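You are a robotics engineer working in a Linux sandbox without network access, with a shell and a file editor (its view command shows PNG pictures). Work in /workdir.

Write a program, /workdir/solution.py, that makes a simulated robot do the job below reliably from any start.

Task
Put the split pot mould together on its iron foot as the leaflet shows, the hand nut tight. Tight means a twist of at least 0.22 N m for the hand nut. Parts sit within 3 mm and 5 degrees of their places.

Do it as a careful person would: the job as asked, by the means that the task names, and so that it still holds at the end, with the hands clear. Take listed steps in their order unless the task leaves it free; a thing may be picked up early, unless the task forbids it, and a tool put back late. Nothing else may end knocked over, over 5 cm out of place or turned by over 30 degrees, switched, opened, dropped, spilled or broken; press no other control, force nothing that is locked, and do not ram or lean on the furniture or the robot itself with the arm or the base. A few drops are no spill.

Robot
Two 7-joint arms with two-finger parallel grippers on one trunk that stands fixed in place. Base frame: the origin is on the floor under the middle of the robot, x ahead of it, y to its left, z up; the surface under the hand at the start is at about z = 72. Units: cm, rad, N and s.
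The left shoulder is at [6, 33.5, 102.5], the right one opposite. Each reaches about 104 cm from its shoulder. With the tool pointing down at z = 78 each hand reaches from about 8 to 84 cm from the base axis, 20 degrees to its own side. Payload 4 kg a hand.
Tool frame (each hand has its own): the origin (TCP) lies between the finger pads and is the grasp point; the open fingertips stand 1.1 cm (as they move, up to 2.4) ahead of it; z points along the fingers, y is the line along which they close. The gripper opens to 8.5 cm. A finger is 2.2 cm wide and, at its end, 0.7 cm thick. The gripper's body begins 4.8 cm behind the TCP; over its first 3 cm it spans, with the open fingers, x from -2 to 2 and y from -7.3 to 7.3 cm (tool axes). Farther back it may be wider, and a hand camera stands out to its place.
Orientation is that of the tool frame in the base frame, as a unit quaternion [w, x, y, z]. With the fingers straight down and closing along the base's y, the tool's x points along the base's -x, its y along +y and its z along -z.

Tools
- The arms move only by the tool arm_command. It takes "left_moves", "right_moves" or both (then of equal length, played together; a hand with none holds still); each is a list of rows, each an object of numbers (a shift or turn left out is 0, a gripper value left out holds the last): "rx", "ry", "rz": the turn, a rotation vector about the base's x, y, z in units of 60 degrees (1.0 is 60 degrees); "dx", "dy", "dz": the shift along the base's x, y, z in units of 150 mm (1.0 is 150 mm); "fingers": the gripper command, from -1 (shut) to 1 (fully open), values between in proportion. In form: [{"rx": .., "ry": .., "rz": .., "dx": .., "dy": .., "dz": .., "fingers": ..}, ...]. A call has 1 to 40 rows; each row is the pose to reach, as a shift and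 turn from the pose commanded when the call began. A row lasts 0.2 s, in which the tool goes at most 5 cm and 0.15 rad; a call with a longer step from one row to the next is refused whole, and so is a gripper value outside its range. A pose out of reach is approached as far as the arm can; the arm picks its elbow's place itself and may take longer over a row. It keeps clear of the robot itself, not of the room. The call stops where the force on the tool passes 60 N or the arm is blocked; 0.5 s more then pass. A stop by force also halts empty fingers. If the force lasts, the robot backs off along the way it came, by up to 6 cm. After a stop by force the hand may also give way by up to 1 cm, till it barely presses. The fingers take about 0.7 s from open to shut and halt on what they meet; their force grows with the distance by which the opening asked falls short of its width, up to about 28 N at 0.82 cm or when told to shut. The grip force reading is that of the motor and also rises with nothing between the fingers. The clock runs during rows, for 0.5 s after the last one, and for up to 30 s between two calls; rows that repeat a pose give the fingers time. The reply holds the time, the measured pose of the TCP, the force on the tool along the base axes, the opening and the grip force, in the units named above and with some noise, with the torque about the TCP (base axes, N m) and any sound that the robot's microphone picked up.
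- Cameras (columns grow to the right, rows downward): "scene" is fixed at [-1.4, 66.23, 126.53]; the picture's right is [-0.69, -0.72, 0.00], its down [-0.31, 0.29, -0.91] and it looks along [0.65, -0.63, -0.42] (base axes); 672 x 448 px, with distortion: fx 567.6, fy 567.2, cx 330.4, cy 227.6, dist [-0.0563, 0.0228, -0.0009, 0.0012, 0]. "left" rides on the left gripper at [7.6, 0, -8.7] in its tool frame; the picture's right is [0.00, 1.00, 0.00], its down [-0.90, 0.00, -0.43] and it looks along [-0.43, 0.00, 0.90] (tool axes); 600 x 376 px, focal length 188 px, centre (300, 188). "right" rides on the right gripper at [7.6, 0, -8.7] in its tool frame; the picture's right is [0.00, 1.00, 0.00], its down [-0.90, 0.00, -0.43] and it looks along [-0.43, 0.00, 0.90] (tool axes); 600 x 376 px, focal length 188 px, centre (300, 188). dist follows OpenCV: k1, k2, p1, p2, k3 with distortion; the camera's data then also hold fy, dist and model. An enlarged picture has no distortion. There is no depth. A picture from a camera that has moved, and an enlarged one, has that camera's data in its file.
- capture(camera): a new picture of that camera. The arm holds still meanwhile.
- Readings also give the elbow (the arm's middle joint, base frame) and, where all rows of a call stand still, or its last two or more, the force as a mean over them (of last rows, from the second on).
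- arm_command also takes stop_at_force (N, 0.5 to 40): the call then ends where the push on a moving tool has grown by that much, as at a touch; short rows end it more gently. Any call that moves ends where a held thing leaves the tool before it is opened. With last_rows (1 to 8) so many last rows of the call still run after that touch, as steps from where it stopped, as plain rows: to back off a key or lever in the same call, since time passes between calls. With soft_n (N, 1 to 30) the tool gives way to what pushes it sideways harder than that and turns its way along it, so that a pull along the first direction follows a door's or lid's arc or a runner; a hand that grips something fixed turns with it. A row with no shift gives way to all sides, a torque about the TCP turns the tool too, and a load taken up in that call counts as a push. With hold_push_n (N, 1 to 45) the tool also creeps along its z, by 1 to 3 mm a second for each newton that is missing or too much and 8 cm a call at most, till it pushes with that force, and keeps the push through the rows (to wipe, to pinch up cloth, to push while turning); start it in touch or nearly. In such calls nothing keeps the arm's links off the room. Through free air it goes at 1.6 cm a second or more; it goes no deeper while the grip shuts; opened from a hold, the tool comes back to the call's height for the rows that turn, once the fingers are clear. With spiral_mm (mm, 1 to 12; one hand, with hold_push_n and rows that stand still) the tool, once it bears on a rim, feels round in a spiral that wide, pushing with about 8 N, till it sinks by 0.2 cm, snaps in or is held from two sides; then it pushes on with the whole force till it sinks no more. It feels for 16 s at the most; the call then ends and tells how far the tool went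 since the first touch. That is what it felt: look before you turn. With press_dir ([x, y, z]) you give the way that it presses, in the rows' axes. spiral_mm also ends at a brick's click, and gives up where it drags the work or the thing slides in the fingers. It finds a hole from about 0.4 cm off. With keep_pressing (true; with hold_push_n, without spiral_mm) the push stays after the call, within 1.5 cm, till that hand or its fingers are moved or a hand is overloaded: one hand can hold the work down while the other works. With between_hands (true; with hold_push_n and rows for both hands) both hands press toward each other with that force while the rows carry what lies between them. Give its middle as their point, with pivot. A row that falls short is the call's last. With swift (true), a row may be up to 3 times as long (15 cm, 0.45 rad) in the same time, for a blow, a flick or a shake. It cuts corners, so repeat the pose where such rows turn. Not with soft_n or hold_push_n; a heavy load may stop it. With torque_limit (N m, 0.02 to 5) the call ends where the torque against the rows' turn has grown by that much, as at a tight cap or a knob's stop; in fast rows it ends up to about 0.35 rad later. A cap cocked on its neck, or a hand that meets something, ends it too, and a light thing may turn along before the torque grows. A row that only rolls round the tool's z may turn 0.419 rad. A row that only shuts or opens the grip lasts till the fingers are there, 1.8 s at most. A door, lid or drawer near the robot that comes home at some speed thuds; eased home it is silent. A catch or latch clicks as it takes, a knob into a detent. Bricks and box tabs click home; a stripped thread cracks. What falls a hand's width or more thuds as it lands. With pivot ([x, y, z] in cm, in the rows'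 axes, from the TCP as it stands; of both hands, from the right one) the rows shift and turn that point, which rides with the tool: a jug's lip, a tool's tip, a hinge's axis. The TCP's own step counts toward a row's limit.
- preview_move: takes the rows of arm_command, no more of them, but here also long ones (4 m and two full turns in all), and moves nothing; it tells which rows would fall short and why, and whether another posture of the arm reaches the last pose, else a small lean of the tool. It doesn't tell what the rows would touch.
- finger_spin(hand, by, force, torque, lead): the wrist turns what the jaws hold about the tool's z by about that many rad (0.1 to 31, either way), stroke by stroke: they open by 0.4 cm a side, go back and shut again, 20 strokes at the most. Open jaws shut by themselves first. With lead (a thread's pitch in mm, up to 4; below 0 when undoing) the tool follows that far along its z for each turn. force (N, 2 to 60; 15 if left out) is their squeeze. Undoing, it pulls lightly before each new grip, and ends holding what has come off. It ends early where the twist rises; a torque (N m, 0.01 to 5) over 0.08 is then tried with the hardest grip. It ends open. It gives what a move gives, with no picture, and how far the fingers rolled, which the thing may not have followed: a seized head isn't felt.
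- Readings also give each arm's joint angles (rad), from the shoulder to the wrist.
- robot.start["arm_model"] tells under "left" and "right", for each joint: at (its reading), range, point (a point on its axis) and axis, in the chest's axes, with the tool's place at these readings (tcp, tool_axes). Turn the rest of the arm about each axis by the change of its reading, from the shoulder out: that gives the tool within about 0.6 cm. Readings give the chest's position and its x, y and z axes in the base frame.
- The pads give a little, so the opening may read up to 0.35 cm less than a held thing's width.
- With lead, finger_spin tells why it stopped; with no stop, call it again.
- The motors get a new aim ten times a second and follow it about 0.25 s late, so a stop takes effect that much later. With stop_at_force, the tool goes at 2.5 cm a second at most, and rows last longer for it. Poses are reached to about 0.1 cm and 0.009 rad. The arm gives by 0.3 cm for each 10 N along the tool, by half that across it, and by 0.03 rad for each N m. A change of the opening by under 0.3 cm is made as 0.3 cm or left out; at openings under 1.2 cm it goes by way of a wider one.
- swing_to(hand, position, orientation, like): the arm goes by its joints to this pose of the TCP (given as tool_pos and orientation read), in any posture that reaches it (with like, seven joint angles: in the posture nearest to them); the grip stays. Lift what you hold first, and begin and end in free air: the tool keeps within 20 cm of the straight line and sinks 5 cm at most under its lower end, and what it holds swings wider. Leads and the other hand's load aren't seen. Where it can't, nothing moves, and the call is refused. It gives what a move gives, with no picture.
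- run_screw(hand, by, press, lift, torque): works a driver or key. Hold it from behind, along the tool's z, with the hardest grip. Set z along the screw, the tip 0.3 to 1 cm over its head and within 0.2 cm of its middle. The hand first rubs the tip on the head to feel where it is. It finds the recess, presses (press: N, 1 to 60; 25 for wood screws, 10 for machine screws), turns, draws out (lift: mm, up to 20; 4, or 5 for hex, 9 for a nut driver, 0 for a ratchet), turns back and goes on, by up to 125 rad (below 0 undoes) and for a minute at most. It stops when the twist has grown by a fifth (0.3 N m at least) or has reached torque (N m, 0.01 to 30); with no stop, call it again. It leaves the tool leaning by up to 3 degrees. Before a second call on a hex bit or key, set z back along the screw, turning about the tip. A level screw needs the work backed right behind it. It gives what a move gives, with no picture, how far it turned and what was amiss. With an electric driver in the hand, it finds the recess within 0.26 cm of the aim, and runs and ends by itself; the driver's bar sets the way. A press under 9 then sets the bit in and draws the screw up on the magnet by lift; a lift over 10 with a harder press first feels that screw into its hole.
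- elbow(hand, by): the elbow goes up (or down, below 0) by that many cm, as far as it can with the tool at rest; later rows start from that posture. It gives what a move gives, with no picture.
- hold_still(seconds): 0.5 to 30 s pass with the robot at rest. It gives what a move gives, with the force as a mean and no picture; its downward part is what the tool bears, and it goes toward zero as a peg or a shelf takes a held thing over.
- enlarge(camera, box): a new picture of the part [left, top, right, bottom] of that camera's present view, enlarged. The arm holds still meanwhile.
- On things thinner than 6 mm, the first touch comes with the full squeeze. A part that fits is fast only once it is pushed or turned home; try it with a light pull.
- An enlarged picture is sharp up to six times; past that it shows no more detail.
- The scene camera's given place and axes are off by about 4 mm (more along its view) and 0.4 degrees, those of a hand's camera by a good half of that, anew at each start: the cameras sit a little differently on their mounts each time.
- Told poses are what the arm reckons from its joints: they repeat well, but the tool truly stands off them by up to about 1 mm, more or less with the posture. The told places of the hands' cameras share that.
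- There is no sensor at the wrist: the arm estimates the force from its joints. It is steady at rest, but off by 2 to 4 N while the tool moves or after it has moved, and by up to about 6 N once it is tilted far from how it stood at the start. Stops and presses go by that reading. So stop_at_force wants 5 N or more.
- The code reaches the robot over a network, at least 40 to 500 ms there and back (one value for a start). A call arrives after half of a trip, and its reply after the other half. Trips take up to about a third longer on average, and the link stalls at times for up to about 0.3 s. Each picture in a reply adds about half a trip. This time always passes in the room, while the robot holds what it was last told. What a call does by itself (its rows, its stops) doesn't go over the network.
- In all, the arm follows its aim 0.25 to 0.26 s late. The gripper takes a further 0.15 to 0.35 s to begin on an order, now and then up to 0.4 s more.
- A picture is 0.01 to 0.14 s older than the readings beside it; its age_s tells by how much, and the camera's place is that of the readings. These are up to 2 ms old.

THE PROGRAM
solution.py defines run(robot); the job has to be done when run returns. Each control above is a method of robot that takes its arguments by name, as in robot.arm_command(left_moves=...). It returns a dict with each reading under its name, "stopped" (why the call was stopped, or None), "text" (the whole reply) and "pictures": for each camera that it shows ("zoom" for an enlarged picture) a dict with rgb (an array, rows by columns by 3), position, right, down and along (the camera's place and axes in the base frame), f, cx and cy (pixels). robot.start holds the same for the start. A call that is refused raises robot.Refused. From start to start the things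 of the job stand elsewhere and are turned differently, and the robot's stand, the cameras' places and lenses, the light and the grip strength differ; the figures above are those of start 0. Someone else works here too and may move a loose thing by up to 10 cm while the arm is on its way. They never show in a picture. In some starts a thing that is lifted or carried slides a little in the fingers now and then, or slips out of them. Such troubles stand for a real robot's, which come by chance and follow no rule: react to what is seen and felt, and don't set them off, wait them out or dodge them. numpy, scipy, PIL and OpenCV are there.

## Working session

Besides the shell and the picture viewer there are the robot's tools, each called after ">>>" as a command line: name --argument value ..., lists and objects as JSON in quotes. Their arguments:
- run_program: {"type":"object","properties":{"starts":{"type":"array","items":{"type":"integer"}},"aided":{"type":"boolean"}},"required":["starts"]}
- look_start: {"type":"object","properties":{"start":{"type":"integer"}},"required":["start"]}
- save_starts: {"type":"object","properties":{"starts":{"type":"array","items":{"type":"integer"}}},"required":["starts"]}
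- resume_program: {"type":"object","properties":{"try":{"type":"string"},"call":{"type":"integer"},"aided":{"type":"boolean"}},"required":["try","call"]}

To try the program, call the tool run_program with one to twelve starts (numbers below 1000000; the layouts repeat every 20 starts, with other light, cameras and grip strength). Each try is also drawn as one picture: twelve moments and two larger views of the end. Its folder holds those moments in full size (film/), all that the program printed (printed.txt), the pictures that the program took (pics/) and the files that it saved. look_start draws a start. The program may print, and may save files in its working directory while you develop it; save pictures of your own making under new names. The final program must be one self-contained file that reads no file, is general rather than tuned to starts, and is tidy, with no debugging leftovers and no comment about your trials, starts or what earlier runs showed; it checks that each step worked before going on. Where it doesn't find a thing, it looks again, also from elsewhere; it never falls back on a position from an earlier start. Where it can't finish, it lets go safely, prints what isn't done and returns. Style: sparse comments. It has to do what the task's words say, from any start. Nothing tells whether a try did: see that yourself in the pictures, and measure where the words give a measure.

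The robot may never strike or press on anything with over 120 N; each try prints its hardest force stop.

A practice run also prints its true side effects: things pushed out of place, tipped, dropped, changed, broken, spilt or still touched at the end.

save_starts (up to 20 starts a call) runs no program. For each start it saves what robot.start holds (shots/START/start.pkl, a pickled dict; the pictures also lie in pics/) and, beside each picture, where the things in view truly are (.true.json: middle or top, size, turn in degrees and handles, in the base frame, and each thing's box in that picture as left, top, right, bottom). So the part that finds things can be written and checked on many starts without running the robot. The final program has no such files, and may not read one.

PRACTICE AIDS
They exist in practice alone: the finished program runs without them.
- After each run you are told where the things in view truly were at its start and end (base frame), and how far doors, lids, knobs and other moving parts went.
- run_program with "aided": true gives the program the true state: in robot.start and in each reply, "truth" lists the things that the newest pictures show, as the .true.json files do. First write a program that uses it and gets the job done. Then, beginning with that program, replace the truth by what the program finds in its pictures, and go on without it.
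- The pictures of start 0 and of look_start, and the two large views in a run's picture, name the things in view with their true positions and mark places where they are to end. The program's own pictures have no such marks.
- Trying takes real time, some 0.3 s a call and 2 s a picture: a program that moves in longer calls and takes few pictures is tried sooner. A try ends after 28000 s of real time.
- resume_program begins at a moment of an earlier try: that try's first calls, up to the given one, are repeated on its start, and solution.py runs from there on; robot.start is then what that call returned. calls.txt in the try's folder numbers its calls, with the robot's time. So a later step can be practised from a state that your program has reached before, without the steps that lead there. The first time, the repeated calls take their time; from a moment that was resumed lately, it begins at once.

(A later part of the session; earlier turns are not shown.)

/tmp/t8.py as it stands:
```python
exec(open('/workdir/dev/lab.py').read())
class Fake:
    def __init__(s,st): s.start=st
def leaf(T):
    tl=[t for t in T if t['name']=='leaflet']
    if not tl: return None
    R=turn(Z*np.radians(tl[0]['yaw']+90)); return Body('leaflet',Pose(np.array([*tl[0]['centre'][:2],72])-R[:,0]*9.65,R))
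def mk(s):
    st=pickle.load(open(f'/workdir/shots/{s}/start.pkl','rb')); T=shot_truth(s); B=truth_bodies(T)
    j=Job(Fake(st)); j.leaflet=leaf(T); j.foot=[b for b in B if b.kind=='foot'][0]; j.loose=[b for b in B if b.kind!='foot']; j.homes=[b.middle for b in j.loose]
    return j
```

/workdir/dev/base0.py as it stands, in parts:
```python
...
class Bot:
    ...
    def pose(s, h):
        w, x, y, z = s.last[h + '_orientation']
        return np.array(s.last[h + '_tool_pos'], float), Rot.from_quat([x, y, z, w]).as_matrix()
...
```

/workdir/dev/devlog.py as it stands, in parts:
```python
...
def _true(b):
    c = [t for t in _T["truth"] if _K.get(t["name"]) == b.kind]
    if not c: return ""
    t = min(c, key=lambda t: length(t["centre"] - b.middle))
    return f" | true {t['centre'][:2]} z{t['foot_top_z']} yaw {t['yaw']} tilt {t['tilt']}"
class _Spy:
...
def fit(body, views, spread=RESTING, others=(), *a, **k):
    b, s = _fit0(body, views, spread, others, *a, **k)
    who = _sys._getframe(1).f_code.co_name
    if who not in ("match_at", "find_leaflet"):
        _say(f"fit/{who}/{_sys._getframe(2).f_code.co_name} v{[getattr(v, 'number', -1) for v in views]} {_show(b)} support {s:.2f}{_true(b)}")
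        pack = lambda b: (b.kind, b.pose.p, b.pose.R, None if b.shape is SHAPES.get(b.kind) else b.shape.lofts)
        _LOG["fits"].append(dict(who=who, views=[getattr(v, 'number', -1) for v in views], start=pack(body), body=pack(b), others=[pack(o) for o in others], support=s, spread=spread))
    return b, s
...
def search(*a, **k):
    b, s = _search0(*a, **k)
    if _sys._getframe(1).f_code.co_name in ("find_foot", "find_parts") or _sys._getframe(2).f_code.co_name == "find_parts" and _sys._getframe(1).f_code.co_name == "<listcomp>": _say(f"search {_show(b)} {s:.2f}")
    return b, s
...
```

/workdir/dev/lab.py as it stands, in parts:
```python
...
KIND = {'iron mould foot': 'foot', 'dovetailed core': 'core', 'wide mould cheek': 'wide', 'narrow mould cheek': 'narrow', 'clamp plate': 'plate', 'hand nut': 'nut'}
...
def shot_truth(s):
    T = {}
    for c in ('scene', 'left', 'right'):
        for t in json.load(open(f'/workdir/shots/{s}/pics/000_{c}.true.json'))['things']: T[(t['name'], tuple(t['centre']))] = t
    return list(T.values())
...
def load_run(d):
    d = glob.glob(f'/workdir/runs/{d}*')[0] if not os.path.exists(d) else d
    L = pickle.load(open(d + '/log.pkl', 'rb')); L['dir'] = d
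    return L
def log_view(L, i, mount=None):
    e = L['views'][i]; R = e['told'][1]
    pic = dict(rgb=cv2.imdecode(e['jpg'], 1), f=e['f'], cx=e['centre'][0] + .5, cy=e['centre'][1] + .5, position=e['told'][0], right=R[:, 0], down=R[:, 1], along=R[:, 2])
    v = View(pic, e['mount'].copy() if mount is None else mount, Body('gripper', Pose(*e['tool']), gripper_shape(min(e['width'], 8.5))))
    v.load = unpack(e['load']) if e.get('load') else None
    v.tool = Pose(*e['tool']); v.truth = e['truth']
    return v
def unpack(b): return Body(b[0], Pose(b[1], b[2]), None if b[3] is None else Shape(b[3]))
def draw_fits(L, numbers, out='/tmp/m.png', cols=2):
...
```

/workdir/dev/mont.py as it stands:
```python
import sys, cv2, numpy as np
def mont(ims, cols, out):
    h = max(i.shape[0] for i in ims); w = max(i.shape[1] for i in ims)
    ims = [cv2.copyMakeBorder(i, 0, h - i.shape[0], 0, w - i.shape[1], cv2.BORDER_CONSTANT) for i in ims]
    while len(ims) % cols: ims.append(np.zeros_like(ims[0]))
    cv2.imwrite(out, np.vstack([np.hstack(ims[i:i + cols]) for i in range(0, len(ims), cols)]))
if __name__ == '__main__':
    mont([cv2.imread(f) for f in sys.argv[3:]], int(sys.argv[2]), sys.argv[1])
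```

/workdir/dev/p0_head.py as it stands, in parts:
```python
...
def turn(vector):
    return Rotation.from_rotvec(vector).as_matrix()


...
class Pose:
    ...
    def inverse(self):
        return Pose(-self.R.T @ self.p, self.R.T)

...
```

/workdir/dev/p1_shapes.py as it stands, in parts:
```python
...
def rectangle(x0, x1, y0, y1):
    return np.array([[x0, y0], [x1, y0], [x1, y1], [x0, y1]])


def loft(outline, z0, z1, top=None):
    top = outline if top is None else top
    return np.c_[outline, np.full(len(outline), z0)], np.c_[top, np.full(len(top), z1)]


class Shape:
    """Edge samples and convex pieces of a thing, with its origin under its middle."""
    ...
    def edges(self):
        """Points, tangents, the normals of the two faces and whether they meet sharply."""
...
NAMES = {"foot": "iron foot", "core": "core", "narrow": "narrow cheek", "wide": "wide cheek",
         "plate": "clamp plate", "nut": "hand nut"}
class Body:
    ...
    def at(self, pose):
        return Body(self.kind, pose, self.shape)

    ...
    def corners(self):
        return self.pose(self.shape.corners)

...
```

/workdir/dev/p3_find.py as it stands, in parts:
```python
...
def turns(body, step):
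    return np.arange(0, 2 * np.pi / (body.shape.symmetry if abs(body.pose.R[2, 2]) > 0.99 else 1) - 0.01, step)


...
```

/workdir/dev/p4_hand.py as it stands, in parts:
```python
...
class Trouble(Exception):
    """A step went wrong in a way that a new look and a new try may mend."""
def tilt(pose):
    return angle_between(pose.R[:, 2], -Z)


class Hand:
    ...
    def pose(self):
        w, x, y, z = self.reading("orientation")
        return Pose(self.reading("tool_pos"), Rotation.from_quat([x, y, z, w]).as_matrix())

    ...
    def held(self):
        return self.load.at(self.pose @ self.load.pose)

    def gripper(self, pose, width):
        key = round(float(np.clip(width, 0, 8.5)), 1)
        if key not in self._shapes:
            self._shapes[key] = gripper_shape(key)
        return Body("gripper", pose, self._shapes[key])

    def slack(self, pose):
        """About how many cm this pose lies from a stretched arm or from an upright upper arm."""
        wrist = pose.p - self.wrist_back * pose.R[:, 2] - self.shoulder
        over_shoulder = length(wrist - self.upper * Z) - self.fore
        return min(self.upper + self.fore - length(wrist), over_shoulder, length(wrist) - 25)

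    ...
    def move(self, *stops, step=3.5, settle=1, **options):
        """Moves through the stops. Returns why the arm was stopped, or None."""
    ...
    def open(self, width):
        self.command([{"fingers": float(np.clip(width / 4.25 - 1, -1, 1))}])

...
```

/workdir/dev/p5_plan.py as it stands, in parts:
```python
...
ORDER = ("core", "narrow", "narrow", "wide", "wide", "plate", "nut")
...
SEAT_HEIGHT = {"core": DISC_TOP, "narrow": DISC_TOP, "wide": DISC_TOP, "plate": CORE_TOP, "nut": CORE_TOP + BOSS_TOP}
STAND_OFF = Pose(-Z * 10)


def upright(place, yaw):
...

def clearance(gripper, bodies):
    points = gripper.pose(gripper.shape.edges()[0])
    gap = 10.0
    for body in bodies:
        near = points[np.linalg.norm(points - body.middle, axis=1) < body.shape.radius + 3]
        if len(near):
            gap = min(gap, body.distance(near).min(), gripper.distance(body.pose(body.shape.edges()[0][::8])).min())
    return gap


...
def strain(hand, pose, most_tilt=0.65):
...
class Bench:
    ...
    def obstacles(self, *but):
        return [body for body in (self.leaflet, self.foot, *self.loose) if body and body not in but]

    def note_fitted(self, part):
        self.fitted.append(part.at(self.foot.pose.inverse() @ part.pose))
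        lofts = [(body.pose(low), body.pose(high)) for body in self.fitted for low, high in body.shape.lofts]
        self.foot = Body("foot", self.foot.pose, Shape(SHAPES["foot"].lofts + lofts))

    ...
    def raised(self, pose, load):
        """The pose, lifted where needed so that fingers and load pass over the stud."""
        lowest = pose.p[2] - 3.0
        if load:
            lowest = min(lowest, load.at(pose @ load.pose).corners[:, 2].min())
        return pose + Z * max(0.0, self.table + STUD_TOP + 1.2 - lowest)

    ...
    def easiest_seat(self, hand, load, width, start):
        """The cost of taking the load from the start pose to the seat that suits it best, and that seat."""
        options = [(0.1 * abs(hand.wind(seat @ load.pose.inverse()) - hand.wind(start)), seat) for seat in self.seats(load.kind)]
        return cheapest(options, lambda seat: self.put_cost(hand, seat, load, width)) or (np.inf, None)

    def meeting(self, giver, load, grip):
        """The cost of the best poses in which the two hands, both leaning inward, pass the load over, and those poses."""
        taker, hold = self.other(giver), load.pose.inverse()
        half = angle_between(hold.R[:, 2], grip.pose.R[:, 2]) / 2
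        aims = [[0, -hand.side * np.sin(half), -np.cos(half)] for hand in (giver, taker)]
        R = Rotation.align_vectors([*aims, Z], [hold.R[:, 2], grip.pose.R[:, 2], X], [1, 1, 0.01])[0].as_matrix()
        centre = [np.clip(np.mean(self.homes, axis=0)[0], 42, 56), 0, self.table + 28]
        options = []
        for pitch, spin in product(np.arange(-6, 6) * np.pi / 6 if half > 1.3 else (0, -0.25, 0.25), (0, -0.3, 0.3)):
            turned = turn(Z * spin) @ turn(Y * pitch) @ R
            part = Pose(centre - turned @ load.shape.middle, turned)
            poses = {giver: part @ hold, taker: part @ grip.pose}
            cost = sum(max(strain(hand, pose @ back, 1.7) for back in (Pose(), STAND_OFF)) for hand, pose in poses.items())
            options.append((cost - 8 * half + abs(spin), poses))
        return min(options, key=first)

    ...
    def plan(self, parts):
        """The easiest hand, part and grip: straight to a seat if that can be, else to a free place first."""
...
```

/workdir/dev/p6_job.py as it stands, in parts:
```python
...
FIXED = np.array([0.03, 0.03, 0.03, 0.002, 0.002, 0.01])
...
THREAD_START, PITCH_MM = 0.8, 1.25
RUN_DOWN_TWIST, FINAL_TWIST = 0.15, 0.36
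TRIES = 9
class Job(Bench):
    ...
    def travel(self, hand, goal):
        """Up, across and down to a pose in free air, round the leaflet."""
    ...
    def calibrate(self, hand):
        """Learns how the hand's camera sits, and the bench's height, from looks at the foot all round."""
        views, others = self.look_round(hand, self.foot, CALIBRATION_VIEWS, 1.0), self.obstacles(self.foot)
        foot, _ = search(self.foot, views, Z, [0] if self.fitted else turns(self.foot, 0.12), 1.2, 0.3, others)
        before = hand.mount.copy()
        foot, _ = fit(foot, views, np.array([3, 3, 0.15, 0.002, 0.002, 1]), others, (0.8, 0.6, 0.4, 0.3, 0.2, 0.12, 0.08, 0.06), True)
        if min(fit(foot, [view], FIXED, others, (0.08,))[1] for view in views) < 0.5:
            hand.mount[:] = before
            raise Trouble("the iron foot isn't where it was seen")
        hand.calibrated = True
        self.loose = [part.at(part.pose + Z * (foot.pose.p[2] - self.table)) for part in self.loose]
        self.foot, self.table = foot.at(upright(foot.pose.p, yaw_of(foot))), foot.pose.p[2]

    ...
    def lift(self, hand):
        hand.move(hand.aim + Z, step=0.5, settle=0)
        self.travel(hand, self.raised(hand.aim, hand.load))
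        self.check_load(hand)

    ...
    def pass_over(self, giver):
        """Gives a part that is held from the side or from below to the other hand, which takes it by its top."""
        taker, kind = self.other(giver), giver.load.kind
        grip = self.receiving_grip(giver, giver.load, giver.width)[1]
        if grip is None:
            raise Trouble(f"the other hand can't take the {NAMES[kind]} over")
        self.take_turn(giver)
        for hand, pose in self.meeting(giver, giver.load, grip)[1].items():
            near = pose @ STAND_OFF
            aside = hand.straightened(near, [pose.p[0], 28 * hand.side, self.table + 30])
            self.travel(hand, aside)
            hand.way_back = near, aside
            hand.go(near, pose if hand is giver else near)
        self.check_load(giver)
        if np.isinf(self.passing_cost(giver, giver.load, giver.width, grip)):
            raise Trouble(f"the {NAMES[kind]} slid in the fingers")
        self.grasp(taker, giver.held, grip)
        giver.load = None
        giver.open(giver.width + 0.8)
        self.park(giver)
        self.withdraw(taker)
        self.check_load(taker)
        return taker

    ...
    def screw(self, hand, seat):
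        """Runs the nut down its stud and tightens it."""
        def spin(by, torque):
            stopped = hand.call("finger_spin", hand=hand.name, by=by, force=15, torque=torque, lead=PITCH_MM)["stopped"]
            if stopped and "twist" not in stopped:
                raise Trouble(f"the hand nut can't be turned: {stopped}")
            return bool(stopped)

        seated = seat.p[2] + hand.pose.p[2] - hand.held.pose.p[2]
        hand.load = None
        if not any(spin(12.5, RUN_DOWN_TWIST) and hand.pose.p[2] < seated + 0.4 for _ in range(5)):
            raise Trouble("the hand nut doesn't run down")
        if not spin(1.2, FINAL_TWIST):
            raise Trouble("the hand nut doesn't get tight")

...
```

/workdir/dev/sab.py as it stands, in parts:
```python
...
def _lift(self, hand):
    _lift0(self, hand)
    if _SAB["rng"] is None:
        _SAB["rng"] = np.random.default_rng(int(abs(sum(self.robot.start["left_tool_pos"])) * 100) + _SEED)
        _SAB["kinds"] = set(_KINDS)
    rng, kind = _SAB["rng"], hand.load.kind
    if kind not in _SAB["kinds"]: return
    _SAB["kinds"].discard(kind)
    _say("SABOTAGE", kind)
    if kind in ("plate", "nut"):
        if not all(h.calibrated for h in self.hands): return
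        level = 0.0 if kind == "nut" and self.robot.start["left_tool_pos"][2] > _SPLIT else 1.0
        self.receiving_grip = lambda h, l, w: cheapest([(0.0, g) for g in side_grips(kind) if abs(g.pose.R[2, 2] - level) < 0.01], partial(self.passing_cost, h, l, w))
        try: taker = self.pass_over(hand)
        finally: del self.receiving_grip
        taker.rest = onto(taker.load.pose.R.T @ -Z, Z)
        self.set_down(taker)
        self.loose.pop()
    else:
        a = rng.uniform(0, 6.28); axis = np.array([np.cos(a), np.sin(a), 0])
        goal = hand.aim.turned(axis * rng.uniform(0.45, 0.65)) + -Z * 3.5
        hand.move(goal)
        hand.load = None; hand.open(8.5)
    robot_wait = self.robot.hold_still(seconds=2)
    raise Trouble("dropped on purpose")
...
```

```bash
cd /workdir/runs; grep -n "fit/calibrate\|fit/<genexpr>\|> calibrate\|< calibrate\|TROUBLE" 021_start101/dev.txt | cut -c1-200; cat > /tmp/t13.py <<'E'
exec(open('/workdir/dev/lab.py').read())
L=load_run('021_start101')
print(len(L['views']))
draw_fits(L,[37,38,39,40])
E
python /tmp/t13.py
```

```text
20:[11 23s] > calibrate right
27:[23 64s] fit/calibrate/g v[4, 5, 6, 7, 8, 9] foot [44.28 -4.52 71.89] yaw 162.0 lean 0.1 support 0.97
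28:[23 64s] fit/<genexpr>/calibrate v[4] foot [44.28 -4.52 71.88] yaw 162.1 lean 0.1 support 0.97
29:[23 64s] fit/<genexpr>/calibrate v[5] foot [44.28 -4.51 71.89] yaw 162.1 lean 0.1 support 0.93
30:[23 64s] fit/<genexpr>/calibrate v[6] foot [44.28 -4.52 71.9 ] yaw 162.0 lean 0.1 support 0.98
31:[23 64s] fit/<genexpr>/calibrate v[7] foot [44.28 -4.52 71.89] yaw 162.1 lean 0.1 support 0.98
32:[23 64s] fit/<genexpr>/calibrate v[8] foot [44.28 -4.52 71.9 ] yaw 162.0 lean 0.1 support 0.92
33:[23 64s] fit/<genexpr>/calibrate v[9] foot [44.28 -4.52 71.89] yaw 162.0 lean 0.1 support 0.97
34:[23 64s] < calibrate cpu 0.9 mount [0.057, -0.008, -0.522] [1.5, -1.6, 0.6] table 71.89
166:[100 220s] > calibrate left
173:[112 245s] fit/calibrate/g v[37, 38, 39, 40, 41, 42] foot [44.43 -4.5  71.89] yaw 162.7 lean 0.2 support 0.67
174:[112 245s] fit/<genexpr>/calibrate v[37] foot [44.43 -4.5  71.9 ] yaw 162.7 lean 0.2 support 0.32
175:[112 245s] fit/<genexpr>/calibrate v[38] foot [44.42 -4.5  71.89] yaw 162.8 lean 0.2 support 0.34
176:[112 245s] fit/<genexpr>/calibrate v[39] foot [44.41 -4.51 71.89] yaw 162.6 lean 0.2 support 0.81
177:[112 245s] fit/<genexpr>/calibrate v[40] foot [44.42 -4.51 71.89] yaw 162.7 lean 0.2 support 0.85
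178:[112 245s] fit/<genexpr>/calibrate v[41] foot [44.43 -4.51 71.88] yaw 162.7 lean 0.2 support 0.91
179:[112 245s] fit/<genexpr>/calibrate v[42] foot [44.43 -4.48 71.88] yaw 162.7 lean 0.2 support 0.85
180:[112 245s] TROUBLE in calibrate the iron foot isn't where it was seen
181:[112 245s] TROUBLE in add the iron foot isn't where it was seen
204:[123 276s] > calibrate left
211:[135 302s] fit/calibrate/g v[47, 48, 49, 50, 51, 52] foot [44.32 -4.44 71.9 ] yaw 162.5 lean 0.3 support 0.90
212:[135 302s] fit/<genexpr>/calibrate v[47] foot [44.31 -4.44 71.9 ] yaw 162.5 lean 0.4 support 0.83
213:[135 302s] fit/<genexpr>/calibrate v[48] foot [44.31 -4.44 71.89] yaw 162.5 lean 0.3 support 0.91
214:[135 302s] fit/<genexpr>/calibrate v[49] foot [44.31 -4.44 71.9 ] yaw 162.4 lean 0.4 support 0.86
215:[135 302s] fit/<genexpr>/calibrate v[50] foot [44.31 -4.43 71.91] yaw 162.5 lean 0.4 support 0.86
216:[135 302s] fit/<genexpr>/calibrate v[51] foot [44.32 -4.44 71.9 ] yaw 162.5 lean 0.3 support 0.90
217:[135 302s] fit/<genexpr>/calibrate v[52] foot [44.31 -4.43 71.9 ] yaw 162.5 lean 0.4 support 0.88
218:[135 302s] < calibrate cpu 1.0 mount [-0.029, 0.393, 0.051] [-3.7, -0.1, 0.0] table 71.90
74
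```

View /tmp/m.png

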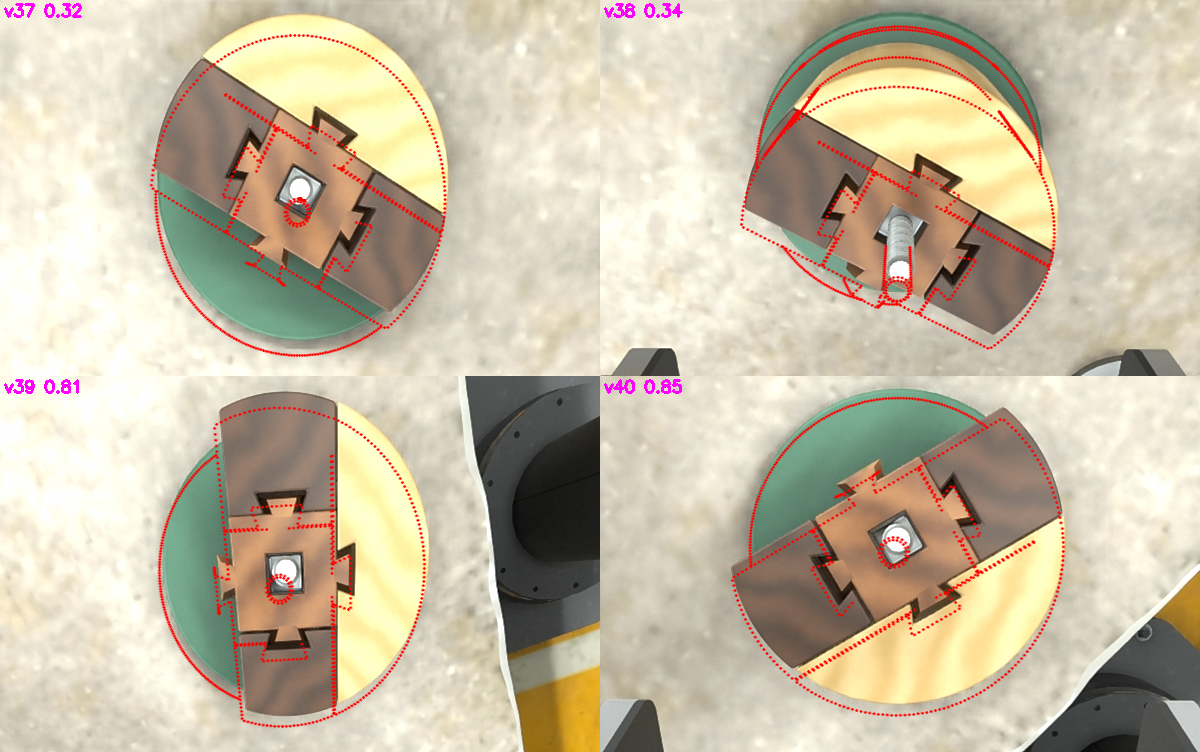

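```bash
cat > /tmp/t14.py <<'E'
exec(open('/workdir/dev/lab.py').read())
rng=np.random.default_rng(0)
def cal(views, mount, foot0, others, fitted, grid):
    if grid:
        def score(shift):
            mount[:2]=shift
            return search(foot0, views, Z, [0] if fitted else turns(foot0,0.12), 1.2, 0.3, others)
        trials=[(score(s),s) for s in product(grid,repeat=2)]
        (foot,_),mount[:2]=max(trials,key=lambda t:t[0][1])
    else:
        foot,_=search(foot0, views, Z, [0] if fitted else turns(foot0,0.12), 1.2, 0.3, others)
    foot,_=fit(foot, views, np.array([3, 3, 0.15, 0.002, 0.002, 1]), others, (0.8, 0.6, 0.4, 0.3, 0.2, 0.12, 0.08, 0.06), True)
    return foot, min(fit(foot,[v],FIXED,others,(0.08,))[1] for v in views)
for d in sorted(glob.glob('/workdir/runs/021_*')):
    L=load_run(d)
    for f in [f for f in L['fits'] if f['who']=='calibrate']:
        foot0=unpack(f['body']); others=[unpack(o) for o in f['others']]; fitted=f['body'][3] is not None
        mount=np.zeros(6); views=[log_view(L,n,mount) for n in f['views']]
        t=time.time(); foot,s=cal(views,mount,foot0,others,fitted,(-0.4,0,0.4)); true=mount.copy(); t=time.time()-t
        base=[v.told @ Pose(true[:3],turn(true[3:])) for v in views]
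        out=[]
        for k in range(3):
            e=rng.normal(size=6)*[.3,.3,.35,.004,.004,.004]
            res=[]
            for grid in (None,(-0.4,0,0.4)):
                mount[:]=0
                for v,b in zip(views,base): v.told=b@Pose(e[:3],turn(e[3:])); v.own[:]=0
                res.append(cal(views,mount,foot0,others,fitted,grid)[1])
            out.append(f"{res[0]:.2f}/{res[1]:.2f}")
        print(d[-12:],fitted,f"{s:.2f} {t:.1f}s",true[:3].round(2),out,flush=True)
E
cd /tmp; timeout 570 python /tmp/t14.py
```

```text
021_start101 False 0.92 3.0s [ 0.05 -0.01 -0.51] ['0.92/0.92', '0.93/0.93', '0.92/0.92']
021_start101 True 0.83 2.0s [-0.03  0.38  0.08] ['0.83/0.83', '0.83/0.83', '0.83/0.83']
021_start101 True 0.84 2.1s [-0.05  0.39  0.05] ['0.84/0.84', '0.33/0.84', '0.19/0.83']
021_start102 False 0.93 3.0s [-0.26 -0.1   0.53] ['0.92/0.92', '0.93/0.93', '0.47/0.92']
021_start102 True 0.87 1.9s [ 0.02  0.27 -0.36] ['0.86/0.86', '0.18/0.87', '0.86/0.86']
021_start103 False 0.89 2.8s [-0.21 -0.18 -0.57] ['0.88/0.88', '0.88/0.88', '0.89/0.89']
021_start103 True 0.85 1.7s [ 0.06  0.16 -0.06] ['0.16/0.85', '0.85/0.85', '0.85/0.85']
021_start105 False 0.87 2.7s [-0.03  0.01  0.12] ['0.88/0.88', '0.88/0.88', '0.45/0.88']
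021_start106 False 0.90 2.6s [-0.12  0.06 -0.45] ['0.91/0.91', '0.91/0.91', '0.91/0.91']
021_start106 True 0.88 1.3s [ 0.13  0.15 -0.26] ['0.88/0.88', '0.42/0.88', '0.89/0.89']
021_start107 False 0.89 2.8s [0.03 0.04 0.06] ['0.89/0.89', '0.89/0.89', '0.89/0.88']
021_start107 True 0.88 1.5s [-0.09 -0.01 -0.36] ['0.88/0.88', '0.88/0.88', '0.80/0.88']
021_start108 False 0.90 2.8s [-0.01 -0.01  0.23] ['0.90/0.90', '0.90/0.90', '0.90/0.91']
021_start108 True 0.89 1.5s [ 0.07 -0.08 -0.24] ['0.31/0.89', '0.89/0.89', '0.41/0.89']
021_start110 False 0.88 2.8s [ 0.16  0.04 -0.49] ['0.87/0.87', '0.69/0.87', '0.88/0.88']
021_start111 False 0.90 2.7s [ 0.1   0.14 -0.35] ['0.31/0.90', '0.88/0.89', '0.90/0.89']
021_start111 True 0.84 1.5s [-0.14 -0.33 -0.26] ['0.84/0.84', '0.84/0.84', '0.13/0.84']
021_start112 False 0.89 2.7s [-0.23  0.04  0.3 ] ['0.89/0.88', '0.89/0.88', '0.89/0.89']
021_start112 True 0.85 1.6s [-0.25  0.2  -0.21] ['0.84/0.84', '0.84/0.85', '0.85/0.85']
```

```bash
cd /workdir/dev; mkdir -p old4; cp p*.py old4/; python - <<'E'
import re
s=open('p5_plan.py').read()
s=s.replace('''def clearance(gripper, bodies):
    points = gripper.pose(gripper.shape.edges()[0])
    gap = 10.0
    for body in bodies:
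        near = points[np.linalg.norm(points - body.middle, axis=1) < body.shape.radius + 3]
        if len(near):
            gap = min(gap, body.distance(near).min(), gripper.distance(body.pose(body.shape.edges()[0][::8])).min())
    return gap
''','''def clearance(moving, bodies):
    points = moving.pose(moving.shape.edges()[0])
    gap = 10.0
    for body in bodies:
        near = points[np.linalg.norm(points - body.middle, axis=1) < body.shape.radius + 3]
        if len(near):
            gap = min(gap, body.distance(near).min(), moving.distance(body.pose(body.shape.edges()[0][::8])).min())
    return gap
''')
s=s.replace('''    def meeting(self, giver, load, grip):''','''    def way_in(self, hand):
        """A level shift over free bench that takes the held part away from the front edge, staying among the parts' places."""
        start, others, middle = hand.aim + Z, self.obstacles(), hand.held.middle
        low, high = np.min(self.homes, axis=0), np.max(self.homes, axis=0)
        wanted = low[0] + 14 - middle[0]

        def room(pose):
            return min(clearance(hand.gripper(pose, hand.width), others), clearance(hand.load.at(pose @ hand.load.pose), others))

        least = np.clip(room(start) - 0.1, 0.6, 1.5)
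        options = [(wanted, np.zeros(3))]
        for bearing in np.arange(-5, 6) * 0.22:
            for distance in range(2, 23, 2):
                shift = turn(Z * bearing) @ X * distance
                astray = shift[0] > wanted + 2 or not low[1] - 2 < middle[1] + shift[1] < high[1] + 2
                gap = 0 if astray else room(start + shift)
                if gap < least or np.isinf(strain(hand, self.raised(start + shift, hand.load))):
                    break
                options.append((max(0, wanted - shift[0]) + 0.15 * distance + 0.5 * max(0, 4 - gap), shift))
        return min(options, key=first)[1]

    def meeting(self, giver, load, grip):''')
open('p5_plan.py','w').write(s)
E
cat > /tmp/t15.py <<'E'
exec(open('/tmp/t8.py').read())
ims=[]; before=[]; after=[]
for s in range(20):
    j=mk(s); T=shot_truth(s); out=[]; t0=time.time()
    tag=[t for t in T if 'tag' in t['name']]
    edge=tag[0]['centre'][0]-14 if tag else np.nan
    clutter=[Body('c',Pose([*t['centre'][:2],t['foot_top_z'][0]],turn(Z*np.radians(t['yaw']))),Shape([loft(rectangle(-t['size'][0]/2,t['size'][0]/2,-t['size'][1]/2,t['size'][1]/2),0,t['size'][2])])) for t in T if 'size' in t and t['name'] not in KIND and t['name']!='leaflet' and 'tag' not in t['name']]
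    im=np.full((330,600,3),255,np.uint8)
    px=lambda p:(int(300-5*p[1]),int(330-5*(p[0]-22)))
    def poly(b,c): cv2.polylines(im,[cv2.convexHull(np.array([px(p) for p in b.corners]))],True,c,1)
    for b in j.obstacles(): poly(b,(0,0,0))
    for b in clutter: poly(b,(255,0,0))
    if tag: cv2.line(im,px((edge,60)),px((edge,-60)),(0,0,255),1)
    for kind in ORDER:
        parts=[p for p in j.loose if p.kind==kind]
        h,p,g=j.plan(parts)
        c,seat=j.easiest_seat(h,p.at(g.pose.inverse()),g.width,p.pose@g.pose)
        h.calibrated=True; j.loose.remove(p)
        take=p.pose@g.pose; q=Rotation.from_matrix(take.R).as_quat()
        h.readings[h.name+'_tool_pos']=take.p; h.readings[h.name+'_orientation']=[q[3],*q[:3]]; h.readings[h.name+'_width']=g.width; h.aim=take; h.load=p.at(g.pose.inverse())
        t=time.time(); sh=j.way_in(h); t=time.time()-t
        gap=min(min(clearance(h.gripper(take+Z+sh*k,g.width),clutter),clearance(p.at(p.pose+Z+sh*k),clutter)) for k in (0.5,1))
        out.append(f"{kind[:2]} {p.middle[0]-edge:.0f}>{p.middle[0]+sh[0]-edge:.0f} c{gap:.0f} {t:.1f}s")
        before.append(p.middle[0]-edge); after.append(p.middle[0]+sh[0]-edge)
        cv2.arrowedLine(im,px(p.middle),px(p.middle+sh),(0,150,0),2); cv2.putText(im,str(len(j.fitted)),px(p.middle),0,0.5,(255,0,255),1)
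        h.load=None; j.note_fitted(Body(kind,seat))
    ims.append(im)
    print(s,*out,sep=' | ',flush=True)
for v in (before,after): print(np.histogram(np.nan_to_num(v,nan=99),[0,6,9,12,15,18,100])[0])
mont([cv2.resize(i,None,fx=.66,fy=.66,interpolation=cv2.INTER_AREA) for i in ims],4,'/tmp/m.png')
E
timeout 570 python /tmp/t15.py
```

```text
0 | co 21>23 c10 0.1s | na 14>24 c10 0.0s | na 28>28 c10 0.0s | wi 20>22 c10 0.0s | wi 28>28 c10 0.0s | pl 23>23 c10 0.0s | nu 9>23 c10 1.3s
1 | co 10>12 c10 0.0s | na 17>23 c10 0.0s | na 26>26 c10 0.0s | wi 23>23 c10 0.0s | wi 11>21 c10 0.0s | pl 20>22 c10 0.0s | nu 7>21 c10 0.1s
2 | co 12>12 c10 0.0s | na 28>28 c3 0.0s | na 19>19 c10 0.0s | wi 22>22 c10 0.0s | wi 22>22 c10 0.0s | pl 9>20 c10 0.1s | nu 6>20 c10 1.3s
3 | co 26>26 c10 0.0s | na 11>21 c10 0.0s | na 25>25 c10 0.0s | wi 15>20 c10 0.0s | wi 25>25 c10 0.0s | pl 7>21 c10 0.1s | nu 26>26 c10 0.0s
4 | co 3>7 c10 0.0s | na 4>18 c10 0.0s | na 5>13 c10 0.1s | wi 20>20 c10 0.0s | wi 6>18 c10 0.0s | pl 6>18 c10 0.1s | nu 30>30 c10 0.0s
5 | co 4>10 c10 0.0s | na 29>29 c2 0.0s | na 13>19 c10 0.0s | wi 17>19 c10 0.0s | wi 27>27 c10 0.0s | pl 7>19 c10 0.1s | nu 22>22 c10 0.0s
6 | co 14>20 c10 0.0s | na 5>19 c10 0.0s | na 27>27 c10 0.0s | wi 24>24 c10 0.0s | wi 22>22 c10 0.0s | pl 6>20 c10 0.0s | nu 16>20 c10 1.3s
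7 | co 12>20 c10 0.0s | na 4>17 c10 0.0s | na 24>24 c10 0.0s | wi 6>19 c10 0.0s | wi 26>26 c10 0.0s | pl 6>18 c10 0.0s | nu 11>18 c10 0.0s
8 | co 8>20 c10 0.0s | na 17>19 c10 0.0s | na 10>20 c10 0.0s | wi 24>24 c10 0.0s | wi 17>21 c10 0.0s | pl 6>19 c10 0.1s | nu 28>28 c10 0.0s
9 | co 7>14 c10 0.1s | na 9>9 c10 0.0s | na 16>19 c10 0.0s | wi 19>19 c10 0.6s | wi 25>25 c10 0.0s | pl 7>19 c10 0.1s | nu 5>19 c10 1.3s
10 | co 6>13 c10 0.0s | na 6>19 c10 0.1s | na 30>30 c10 0.0s | wi 18>20 c10 0.0s | wi 24>24 c10 0.0s | pl 6>20 c10 1.1s | nu 22>22 c10 0.0s
11 | co 13>19 c10 0.0s | na 20>20 c10 0.0s | na 11>19 c10 0.0s | wi 27>27 c10 0.0s | wi 24>24 c10 0.0s | pl 12>19 c10 0.0s | nu 4>4 c10 0.0s
12 | co 4>14 c10 0.0s | na 24>24 c10 0.0s | na 24>24 c10 0.0s | wi 5>17 c10 0.0s | wi 20>20 c10 0.0s | pl 8>19 c10 0.1s | nu 27>27 c10 0.0s
13 | co 27>27 c3 0.0s | na 16>24 c7 0.0s | na 22>22 c10 0.0s | wi 21>22 c10 0.0s | wi 27>27 c10 0.0s | pl 8>24 c10 0.1s | nu 21>23 c10 0.0s
14 | co 15>20 c10 0.0s | na 6>20 c10 0.0s | na 29>29 c5 0.0s | wi 12>17 c10 0.6s | wi 23>23 c10 0.0s | pl 7>9 c10 0.0s | nu 5>19 c10 1.3s
15 | co 10>18 c10 0.0s | na 30>30 c2 0.0s | na 14>20 c10 0.0s | wi 19>20 c10 0.0s | wi 23>23 c10 0.0s | pl 8>22 c10 0.0s | nu 6>6 c10 0.0s
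16 | co 10>14 c10 0.0s | na 22>25 c10 0.0s | na 32>32 c10 0.0s | wi 12>20 c10 0.0s | wi 30>30 c10 0.0s | pl 20>24 c10 0.0s | nu 25>25 c10 0.0s
17 | co 11>15 c10 0.0s | na 20>20 c10 0.0s | na 21>21 c10 0.0s | wi 8>11 c10 0.1s | wi 26>26 c10 0.0s | pl 14>20 c10 0.1s | nu 5>19 c10 1.3s
18 | co 23>23 c10 0.0s | na 9>19 c10 0.0s | na 23>23 c10 0.0s | wi 11>14 c10 0.0s | wi 19>19 c10 0.0s | pl 4>18 c10 0.1s | nu 20>20 c10 0.0s
19 | co 26>26 c10 0.0s | na 15>21 c10 0.0s | na 14>22 c10 0.5s | wi 22>22 c10 0.0s | wi 26>26 c10 0.0s | pl 7>21 c10 0.1s | nu 7>21 c10 1.3s
[19 22 15 11  7 66]
[  1   4   3   8   5 119]
```

View /tmp/m.png

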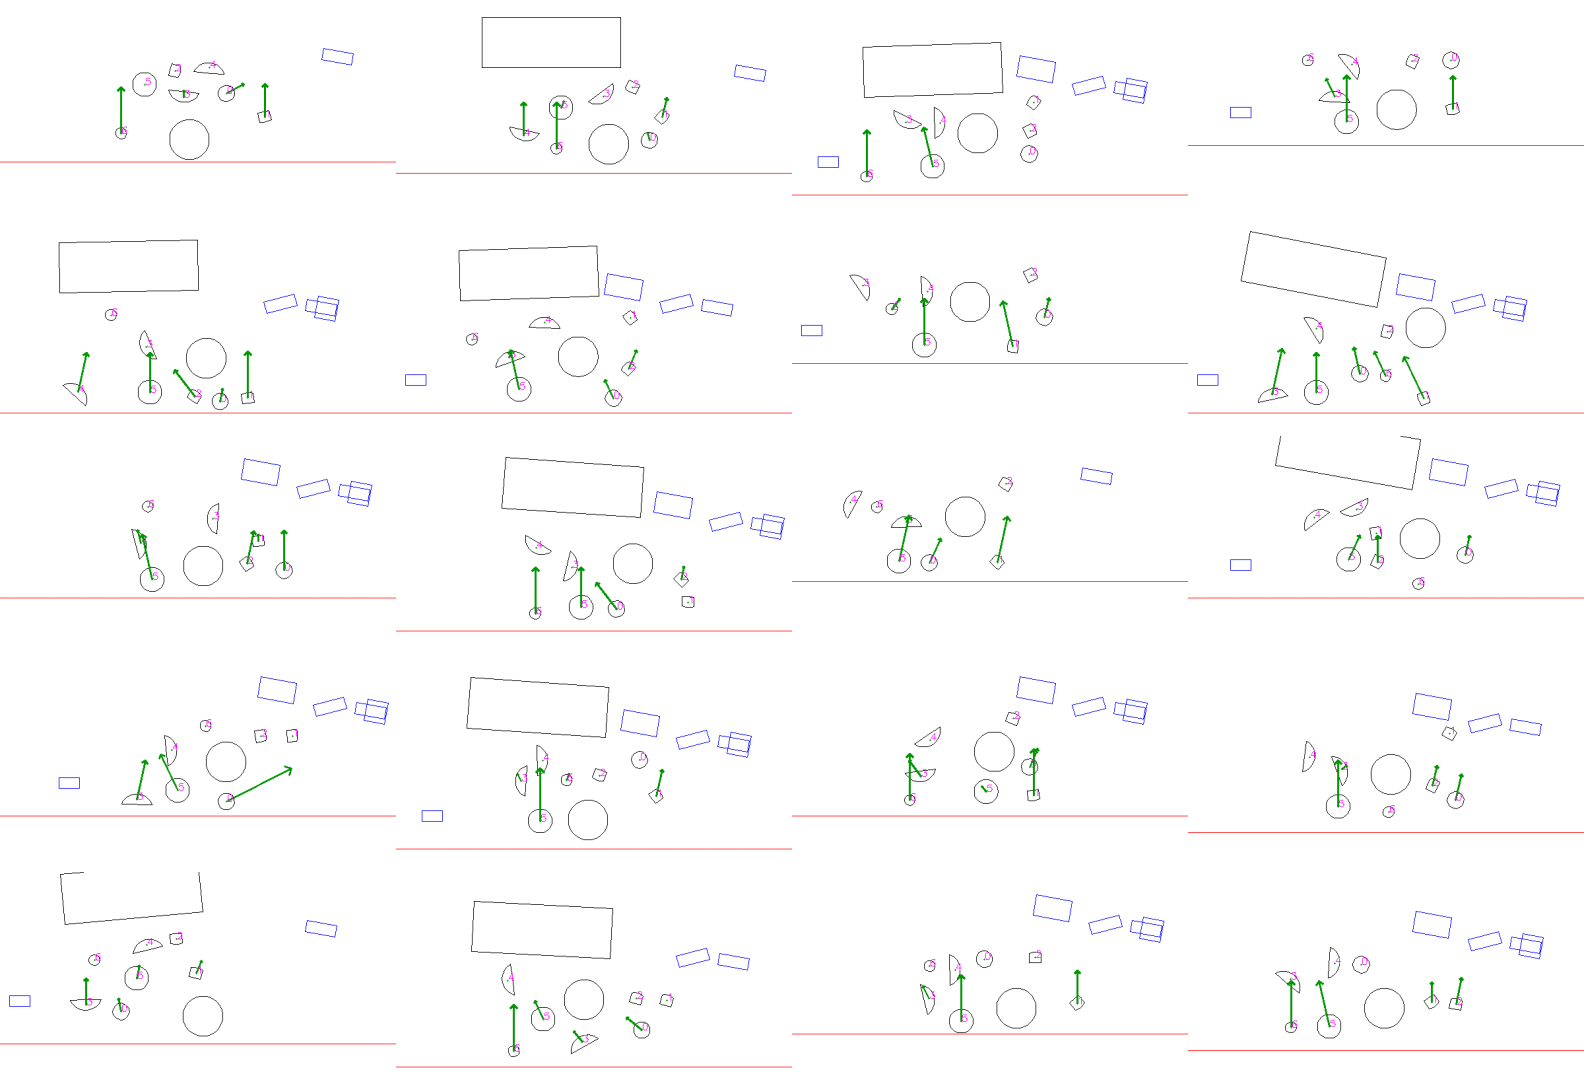

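```bash
cd /workdir/dev; python - <<'E'
s=open('p5_plan.py').read()
s=s.replace('''        options = [(wanted, np.zeros(3))]
        for bearing in np.arange(-5, 6) * 0.22:
            for distance in range(2, 23, 2):''','''        options = [(np.inf, np.zeros(3))]
        for bearing in np.arange(-5, 6) * 0.22:
            for distance in range(0, 23, 2):''')
s=s.replace('''        wanted = low[0] + 14 - middle[0]
''','''        wanted = low[0] + INWARD - middle[0]
''')
s=s.replace('''STAND_OFF = Pose(-Z * 10)
''','''STAND_OFF = Pose(-Z * 10)
INWARD = 14  # Parts are lifted this far behind the foremost one's place, clear of the bench's edge.
''')
s=s.replace('''        centre = [np.clip(np.mean(self.homes, axis=0)[0], 42, 56), 0, self.table + 28]
''','''        centre = [min(np.min(self.homes, axis=0)[0] + INWARD, 60), 0, self.table + np.interp(half, (0.8, 1.3), (19, 28))]
''')
open('p5_plan.py','w').write(s)
s=open('p6_job.py').read()
s=s.replace('''        foot, _ = search(self.foot, views, Z, [0] if self.fitted else turns(self.foot, 0.12), 1.2, 0.3, others)
        before = hand.mount.copy()
        foot, _ = fit(''','''        starts = []
        for shift in product((-0.4, 0, 0.4), repeat=2):
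            hand.mount[:2] = shift
            starts.append((*search(self.foot, views, Z, [0] if self.fitted else turns(self.foot, 0.12), 1.2, 0.3, others), shift))
        foot, _, hand.mount[:2] = max(starts, key=second)
        foot, _ = fit(''')
s=s.replace('''for view in views) < 0.5:
            hand.mount[:] = before
''','''for view in views) < 0.55:
            hand.mount[:] = 0
''')
s=s.replace('''        hand.move(hand.aim + Z, step=0.5, settle=0)
        self.travel(''','''        way_in = self.way_in(hand)
        hand.move(hand.aim + Z, step=0.5, settle=0)
        if hand.move(hand.aim + way_in, step=2, settle=0):
            raise Trouble(f"the {NAMES[hand.load.kind]} met something on the bench")
        self.travel(''')
s=s.replace('''[pose.p[0], 28 * hand.side, self.table + 30])''','''[pose.p[0], 24 * hand.side, pose.p[2] + 2])''')
s=s.replace('''hand.pose.p[2] < seated + 0.4 for _ in range(5))''','''hand.pose.p[2] < seated + 0.6 for _ in range(5))''')
s=s.replace('''        if not spin(1.2, FINAL_TWIST):''','''        if not any(spin(1.2, torque) for torque in FINAL_TWISTS):''')
s=s.replace('''RUN_DOWN_TWIST, FINAL_TWIST = 0.15, 0.36''','''RUN_DOWN_TWIST, FINAL_TWISTS = 0.15, (0.36, 0.36, 0.3)''')
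open('p6_job.py','w').write(s)
E
grep -h "fit/<genexpr>/calibrate" /workdir/runs/*/dev.txt | sed 's/.*support \([0-9.]*\).*/\1/' | sort -n | head -20 | tr '\n' ' '; cat /tmp/t11.py; cat sab.py
```

```text
0.32 0.34 0.66 0.71 0.72 0.74 0.76 0.77 0.79 0.79 0.79 0.79 0.80 0.81 0.81 0.82 0.82 0.83 0.83 0.83 exec(open('/tmp/t8.py').read())
rng=np.random.default_rng(1)
for s in (0,4):
    j=mk(s)
    for h in j.hands: h.calibrated=True
    for n,kind in enumerate(ORDER):
        p0=[p for p in j.loose if p.kind==kind][0]
        if n in (0,1,3,5,6):
          out=[]
          for m in rests(kind)[1:]+[leanings(kind)[rng.integers(len(leanings(kind)))]]:
            for _ in range(50):
                p=resting(m.at(Pose(R=turn(Z*rng.uniform(0,6.28))@m.pose.R)),flat(p0.middle)+Z*72+flat(rng.normal(0,3,3)))
                if min(min(o.distance(p.corners).min(),p.distance(o.corners).min()) for o in j.obstacles(p0))>0.1 and p.middle[0]>31: break
            j.loose[j.loose.index(p0)]=p; t0=time.time()
            try:
                h,_,g=j.plan([p])
                b=j.receiving_grip(h,p.at(g.pose.inverse()),g.width); b=b if b[1] else None
                txt=f"{time.time()-t0:.0f}s up{np.round(m.pose.R[2],1)} {h.name[0]}{'T' if g.from_top else ''} t{tilt(p.pose@g.pose):.2f} "
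                if b and not g.from_top:
                    h.load=p.at(g.pose.inverse()); h.grip=g
                    try:
                        poses=j.meeting(h,h.load,b[1])[1]
                        for hh,pose in poses.items():
                            near=pose@STAND_OFF; aside=hh.straightened(near,[44,28*hh.side,102]); hh.way_back=1
                            P=hh.path([near,pose],aside); hh.way_back=None
                            w=[hh.wind(q) for q in P]; bend=[angle_between(hh.forearm(q),Z) for q in P]
                            txt+=f"[{tilt(pose):.1f} w{min(w):.1f}..{max(w):.1f} b{min(bend):.1f}..{max(bend):.1f} s{min(hh.slack(q) for q in P):.0f}]"
                    except Trouble as e: txt+='NOMEET'
                    t1=time.time(); h.rest=p.pose.R; j.loose.remove(p)
                    try: j.free_place(h); txt+=f" fp{time.time()-t1:.1f}"
                    except Trouble: txt+=' NOPLACE'
                    j.loose.append(p); h.load=None
                elif not g.from_top: txt+='NOPASS'
                out.append(txt)
            except Trouble as e: out.append(f"up{np.round(m.pose.R[2],1)} NONE {p.middle.round()}")
            j.loose[j.loose.index(p)]=p0
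          print(s,kind,*out,sep=' | ',flush=True)
        j.loose.remove(p0); j.note_fitted(Body(kind,j.seats(kind)[0]))

_SAB = dict(kinds=None, rng=None)
_lift0 = Job.lift
def _lift(self, hand):
    _lift0(self, hand)
    if _SAB["rng"] is None:
        _SAB["rng"] = np.random.default_rng(int(abs(sum(self.robot.start["left_tool_pos"])) * 100) + _SEED)
        _SAB["kinds"] = set(_KINDS)
    rng, kind = _SAB["rng"], hand.load.kind
    if kind not in _SAB["kinds"]: return
    _SAB["kinds"].discard(kind)
    _say("SABOTAGE", kind)
    if kind in ("plate", "nut"):
        if not all(h.calibrated for h in self.hands): return
        level = 0.0 if kind == "nut" and self.robot.start["left_tool_pos"][2] > _SPLIT else 1.0
        self.receiving_grip = lambda h, l, w: cheapest([(0.0, g) for g in side_grips(kind) if abs(g.pose.R[2, 2] - level) < 0.01], partial(self.passing_cost, h, l, w))
        try: taker = self.pass_over(hand)
        finally: del self.receiving_grip
        taker.rest = onto(taker.load.pose.R.T @ -Z, Z)
        self.set_down(taker)
        self.loose.pop()
    else:
        a = rng.uniform(0, 6.28); axis = np.array([np.cos(a), np.sin(a), 0])
        goal = hand.aim.turned(axis * rng.uniform(0.45, 0.65)) + -Z * 3.5
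        hand.move(goal)
        hand.load = None; hand.open(8.5)
    robot_wait = self.robot.hold_still(seconds=2)
    raise Trouble("dropped on purpose")
Job.lift = _lift
_SEED, _KINDS, _SPLIT = 0, ("plate", "nut"), 111
```

```bash
cd /tmp; python - <<'E'
s=open('/tmp/t11.py').read()
s=s.replace("[44,28*hh.side,102]","[pose.p[0],24*hh.side,pose.p[2]+2]").replace("for s in (0,4):","for s in (0,2,3):")
s=s.replace('''txt+=f"[{tilt(pose):.1f} w{min(w):.1f}..{max(w):.1f} b{min(bend):.1f}..{max(bend):.1f} s{min(hh.slack(q) for q in P):.0f}]"''',
'''txt+=f"[{tilt(pose):.1f} w{max(np.abs(w)):.1f} b{max(bend):.1f} s{min(hh.slack(q) for q in P):.0f} z{min(hh.gripper(q,4).corners[:,2].min() for q in P)-72:.0f} c{min(clearance(hh.gripper(q,4),j.obstacles(p)) for q in P[::2]):.0f}]"''')
s=s.replace('''f"{time.time()-t0:.0f}s up{np.round(m.pose.R[2],1)} {h.name[0]}''','''f"{h.name[0]}''').replace('''txt+=f" fp{time.time()-t1:.1f}"''','pass')
open('/tmp/t11.py','w').write(s)
E
timeout 570 python /tmp/t11.py
```

```text
0 | core | r t0.00 [0.8 w1.6 b1.3 s12 z17 c10][0.8 w0.1 b1.4 s12 z18 c10] | r t0.00 [0.8 w1.7 b1.3 s12 z16 c10][0.8 w1.0 b1.4 s12 z18 c10] | r t0.26 [0.8 w1.6 b1.3 s13 z15 c10][0.8 w1.1 b1.4 s12 z18 c10] | r t0.65 [0.8 w1.6 b1.4 s12 z19 c10][0.8 w0.1 b1.4 s12 z18 c10]
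0 | narrow | l t0.00 [0.8 w1.7 b1.3 s12 z16 c10][0.8 w1.6 b1.4 s12 z19 c10] | up[-1.  0.  0.] NONE [66.  6. 74.] | l t0.26 [0.7 w1.7 b1.3 s13 z16 c10][0.7 w0.1 b1.3 s12 z18 c10] | l t0.07 [0.7 w1.7 b1.3 s13 z16 c10][0.6 w1.5 b1.3 s12 z20 c10]
0 | wide | r t0.00 [0.8 w0.4 b1.3 s14 z15 c10][0.8 w0.1 b1.4 s10 z19 c10] | r t0.26 [0.8 w0.2 b1.3 s14 z16 c10][0.8 w0.3 b1.4 s10 z18 c10] | l t0.56 [0.8 w0.2 b1.3 s14 z16 c10][0.8 w0.3 b1.4 s10 z18 c10]
0 | plate | l t0.00 [1.6 w0.2 b1.9 s4 z21 c10][1.6 w1.7 b1.9 s4 z21 c10] | l t0.09 [1.2 w1.4 b1.6 s8 z20 c10][1.2 w0.4 b1.7 s7 z23 c10]
0 | nut | l t0.00 [1.6 w1.5 b1.9 s4 z21 c10][1.6 w0.5 b1.9 s4 z19 c10] | l t0.00 [0.8 w1.6 b1.3 s12 z18 c10][0.8 w0.1 b1.3 s12 z17 c10] | l t0.20 [1.2 w1.4 b1.7 s7 z21 c10][1.2 w0.4 b1.7 s7 z22 c10]
2 | core | r t0.00 [0.8 w1.4 b1.2 s17 z17 c10][0.8 w0.3 b1.2 s17 z18 c10] | r t0.52 [1.0 w1.2 b1.4 s17 z19 c10][1.0 w1.1 b1.4 s16 z21 c10] | r t0.00 [0.8 w2.0 b1.2 s18 z16 c10][0.8 w0.4 b1.2 s17 z17 c10] | r t0.61 [0.7 w1.6 b1.1 s17 z16 c10][0.7 w1.6 b1.2 s16 z19 c10]
2 | narrow | l t0.00 [0.8 w2.0 b1.2 s18 z16 c10][0.8 w1.4 b1.2 s17 z19 c10] | r t0.00 [0.8 w2.0 b1.2 s18 z16 c10][0.8 w1.9 b1.2 s17 z19 c10] | r t0.52 [1.0 w1.2 b1.4 s17 z18 c10][1.0 w0.5 b1.4 s16 z21 c10] | r t0.15 NOPASS
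2 | wide | r t0.00 [0.8 w0.7 b1.1 s16 z15 c10][0.8 w0.3 b1.3 s18 z19 c10] | l t0.00 [0.8 w0.7 b1.2 s16 z15 c10][0.8 w0.3 b1.3 s17 z19 c10] | l t0.54 [0.8 w0.3 b1.2 s19 z17 c10][0.8 w1.2 b1.2 s16 z17 c10]
2 | plate | l t0.00 [1.6 w0.5 b1.8 s12 z18 c9][1.6 w1.5 b1.8 s12 z21 c10] | l t0.08 [1.4 w1.1 b1.7 s13 z19 c10][1.4 w0.9 b1.7 s13 z23 c10]
2 | nut | l t0.00 [1.6 w0.3 b1.8 s12 z19 c10][1.6 w1.8 b1.8 s12 z21 c10] | l t0.00 [0.8 w1.9 b1.2 s17 z18 c10][0.8 w0.3 b1.2 s17 z17 c10] | r t0.58 [0.8 w1.4 b1.2 s17 z18 c10][0.8 w0.3 b1.2 s17 z17 c10]
3 | core | r t0.00 [0.8 w1.7 b1.3 s12 z16 c4][0.8 w1.6 b1.4 s12 z19 c10] | r t0.00 [0.8 w1.7 b1.3 s12 z16 c4][0.8 w1.0 b1.4 s11 z18 c10] | r t0.00 [0.8 w1.7 b1.3 s12 z16 c4][0.8 w0.5 b1.4 s12 z17 c10] | r t0.25 [0.8 w1.7 b1.3 s12 z16 c4][0.8 w1.0 b1.4 s11 z18 c10]
3 | narrow | r t0.00 [0.8 w1.7 b1.3 s12 z16 c4][0.8 w1.6 b1.4 s12 z19 c10] | r t0.00 [0.8 w1.5 b1.3 s12 z16 c4][0.8 w1.7 b1.4 s12 z19 c10] | r t0.00 [0.8 w1.7 b1.3 s12 z16 c4][0.8 w0.1 b1.4 s11 z18 c10] | r t0.26 NOPASS
3 | wide | l t0.00 [0.8 w2.6 b1.2 s15 z15 c4][0.8 w0.5 b1.4 s12 z19 c10] | l t0.00 [0.8 w2.6 b1.2 s15 z15 c5][0.8 w0.4 b1.4 s12 z19 c10] | l t0.13 [0.7 w1.7 b1.3 s12 z17 c10][0.7 w1.7 b1.3 s12 z18 c10]
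3 | plate | l t0.00 [1.6 w1.5 b1.9 s4 z21 c10][1.6 w0.8 b1.9 s4 z18 c10] | lT t0.50 
3 | nut | l t0.00 [1.6 w0.4 b1.9 s4 z21 c10][1.6 w2.0 b1.9 s4 z22 c10] | l t0.00 [0.8 w1.6 b1.3 s12 z18 c10][0.8 w0.1 b1.4 s12 z17 c10] | l t0.31 [0.8 w1.6 b1.3 s12 z18 c10][0.8 w0.1 b1.4 s12 z17 c10]
```

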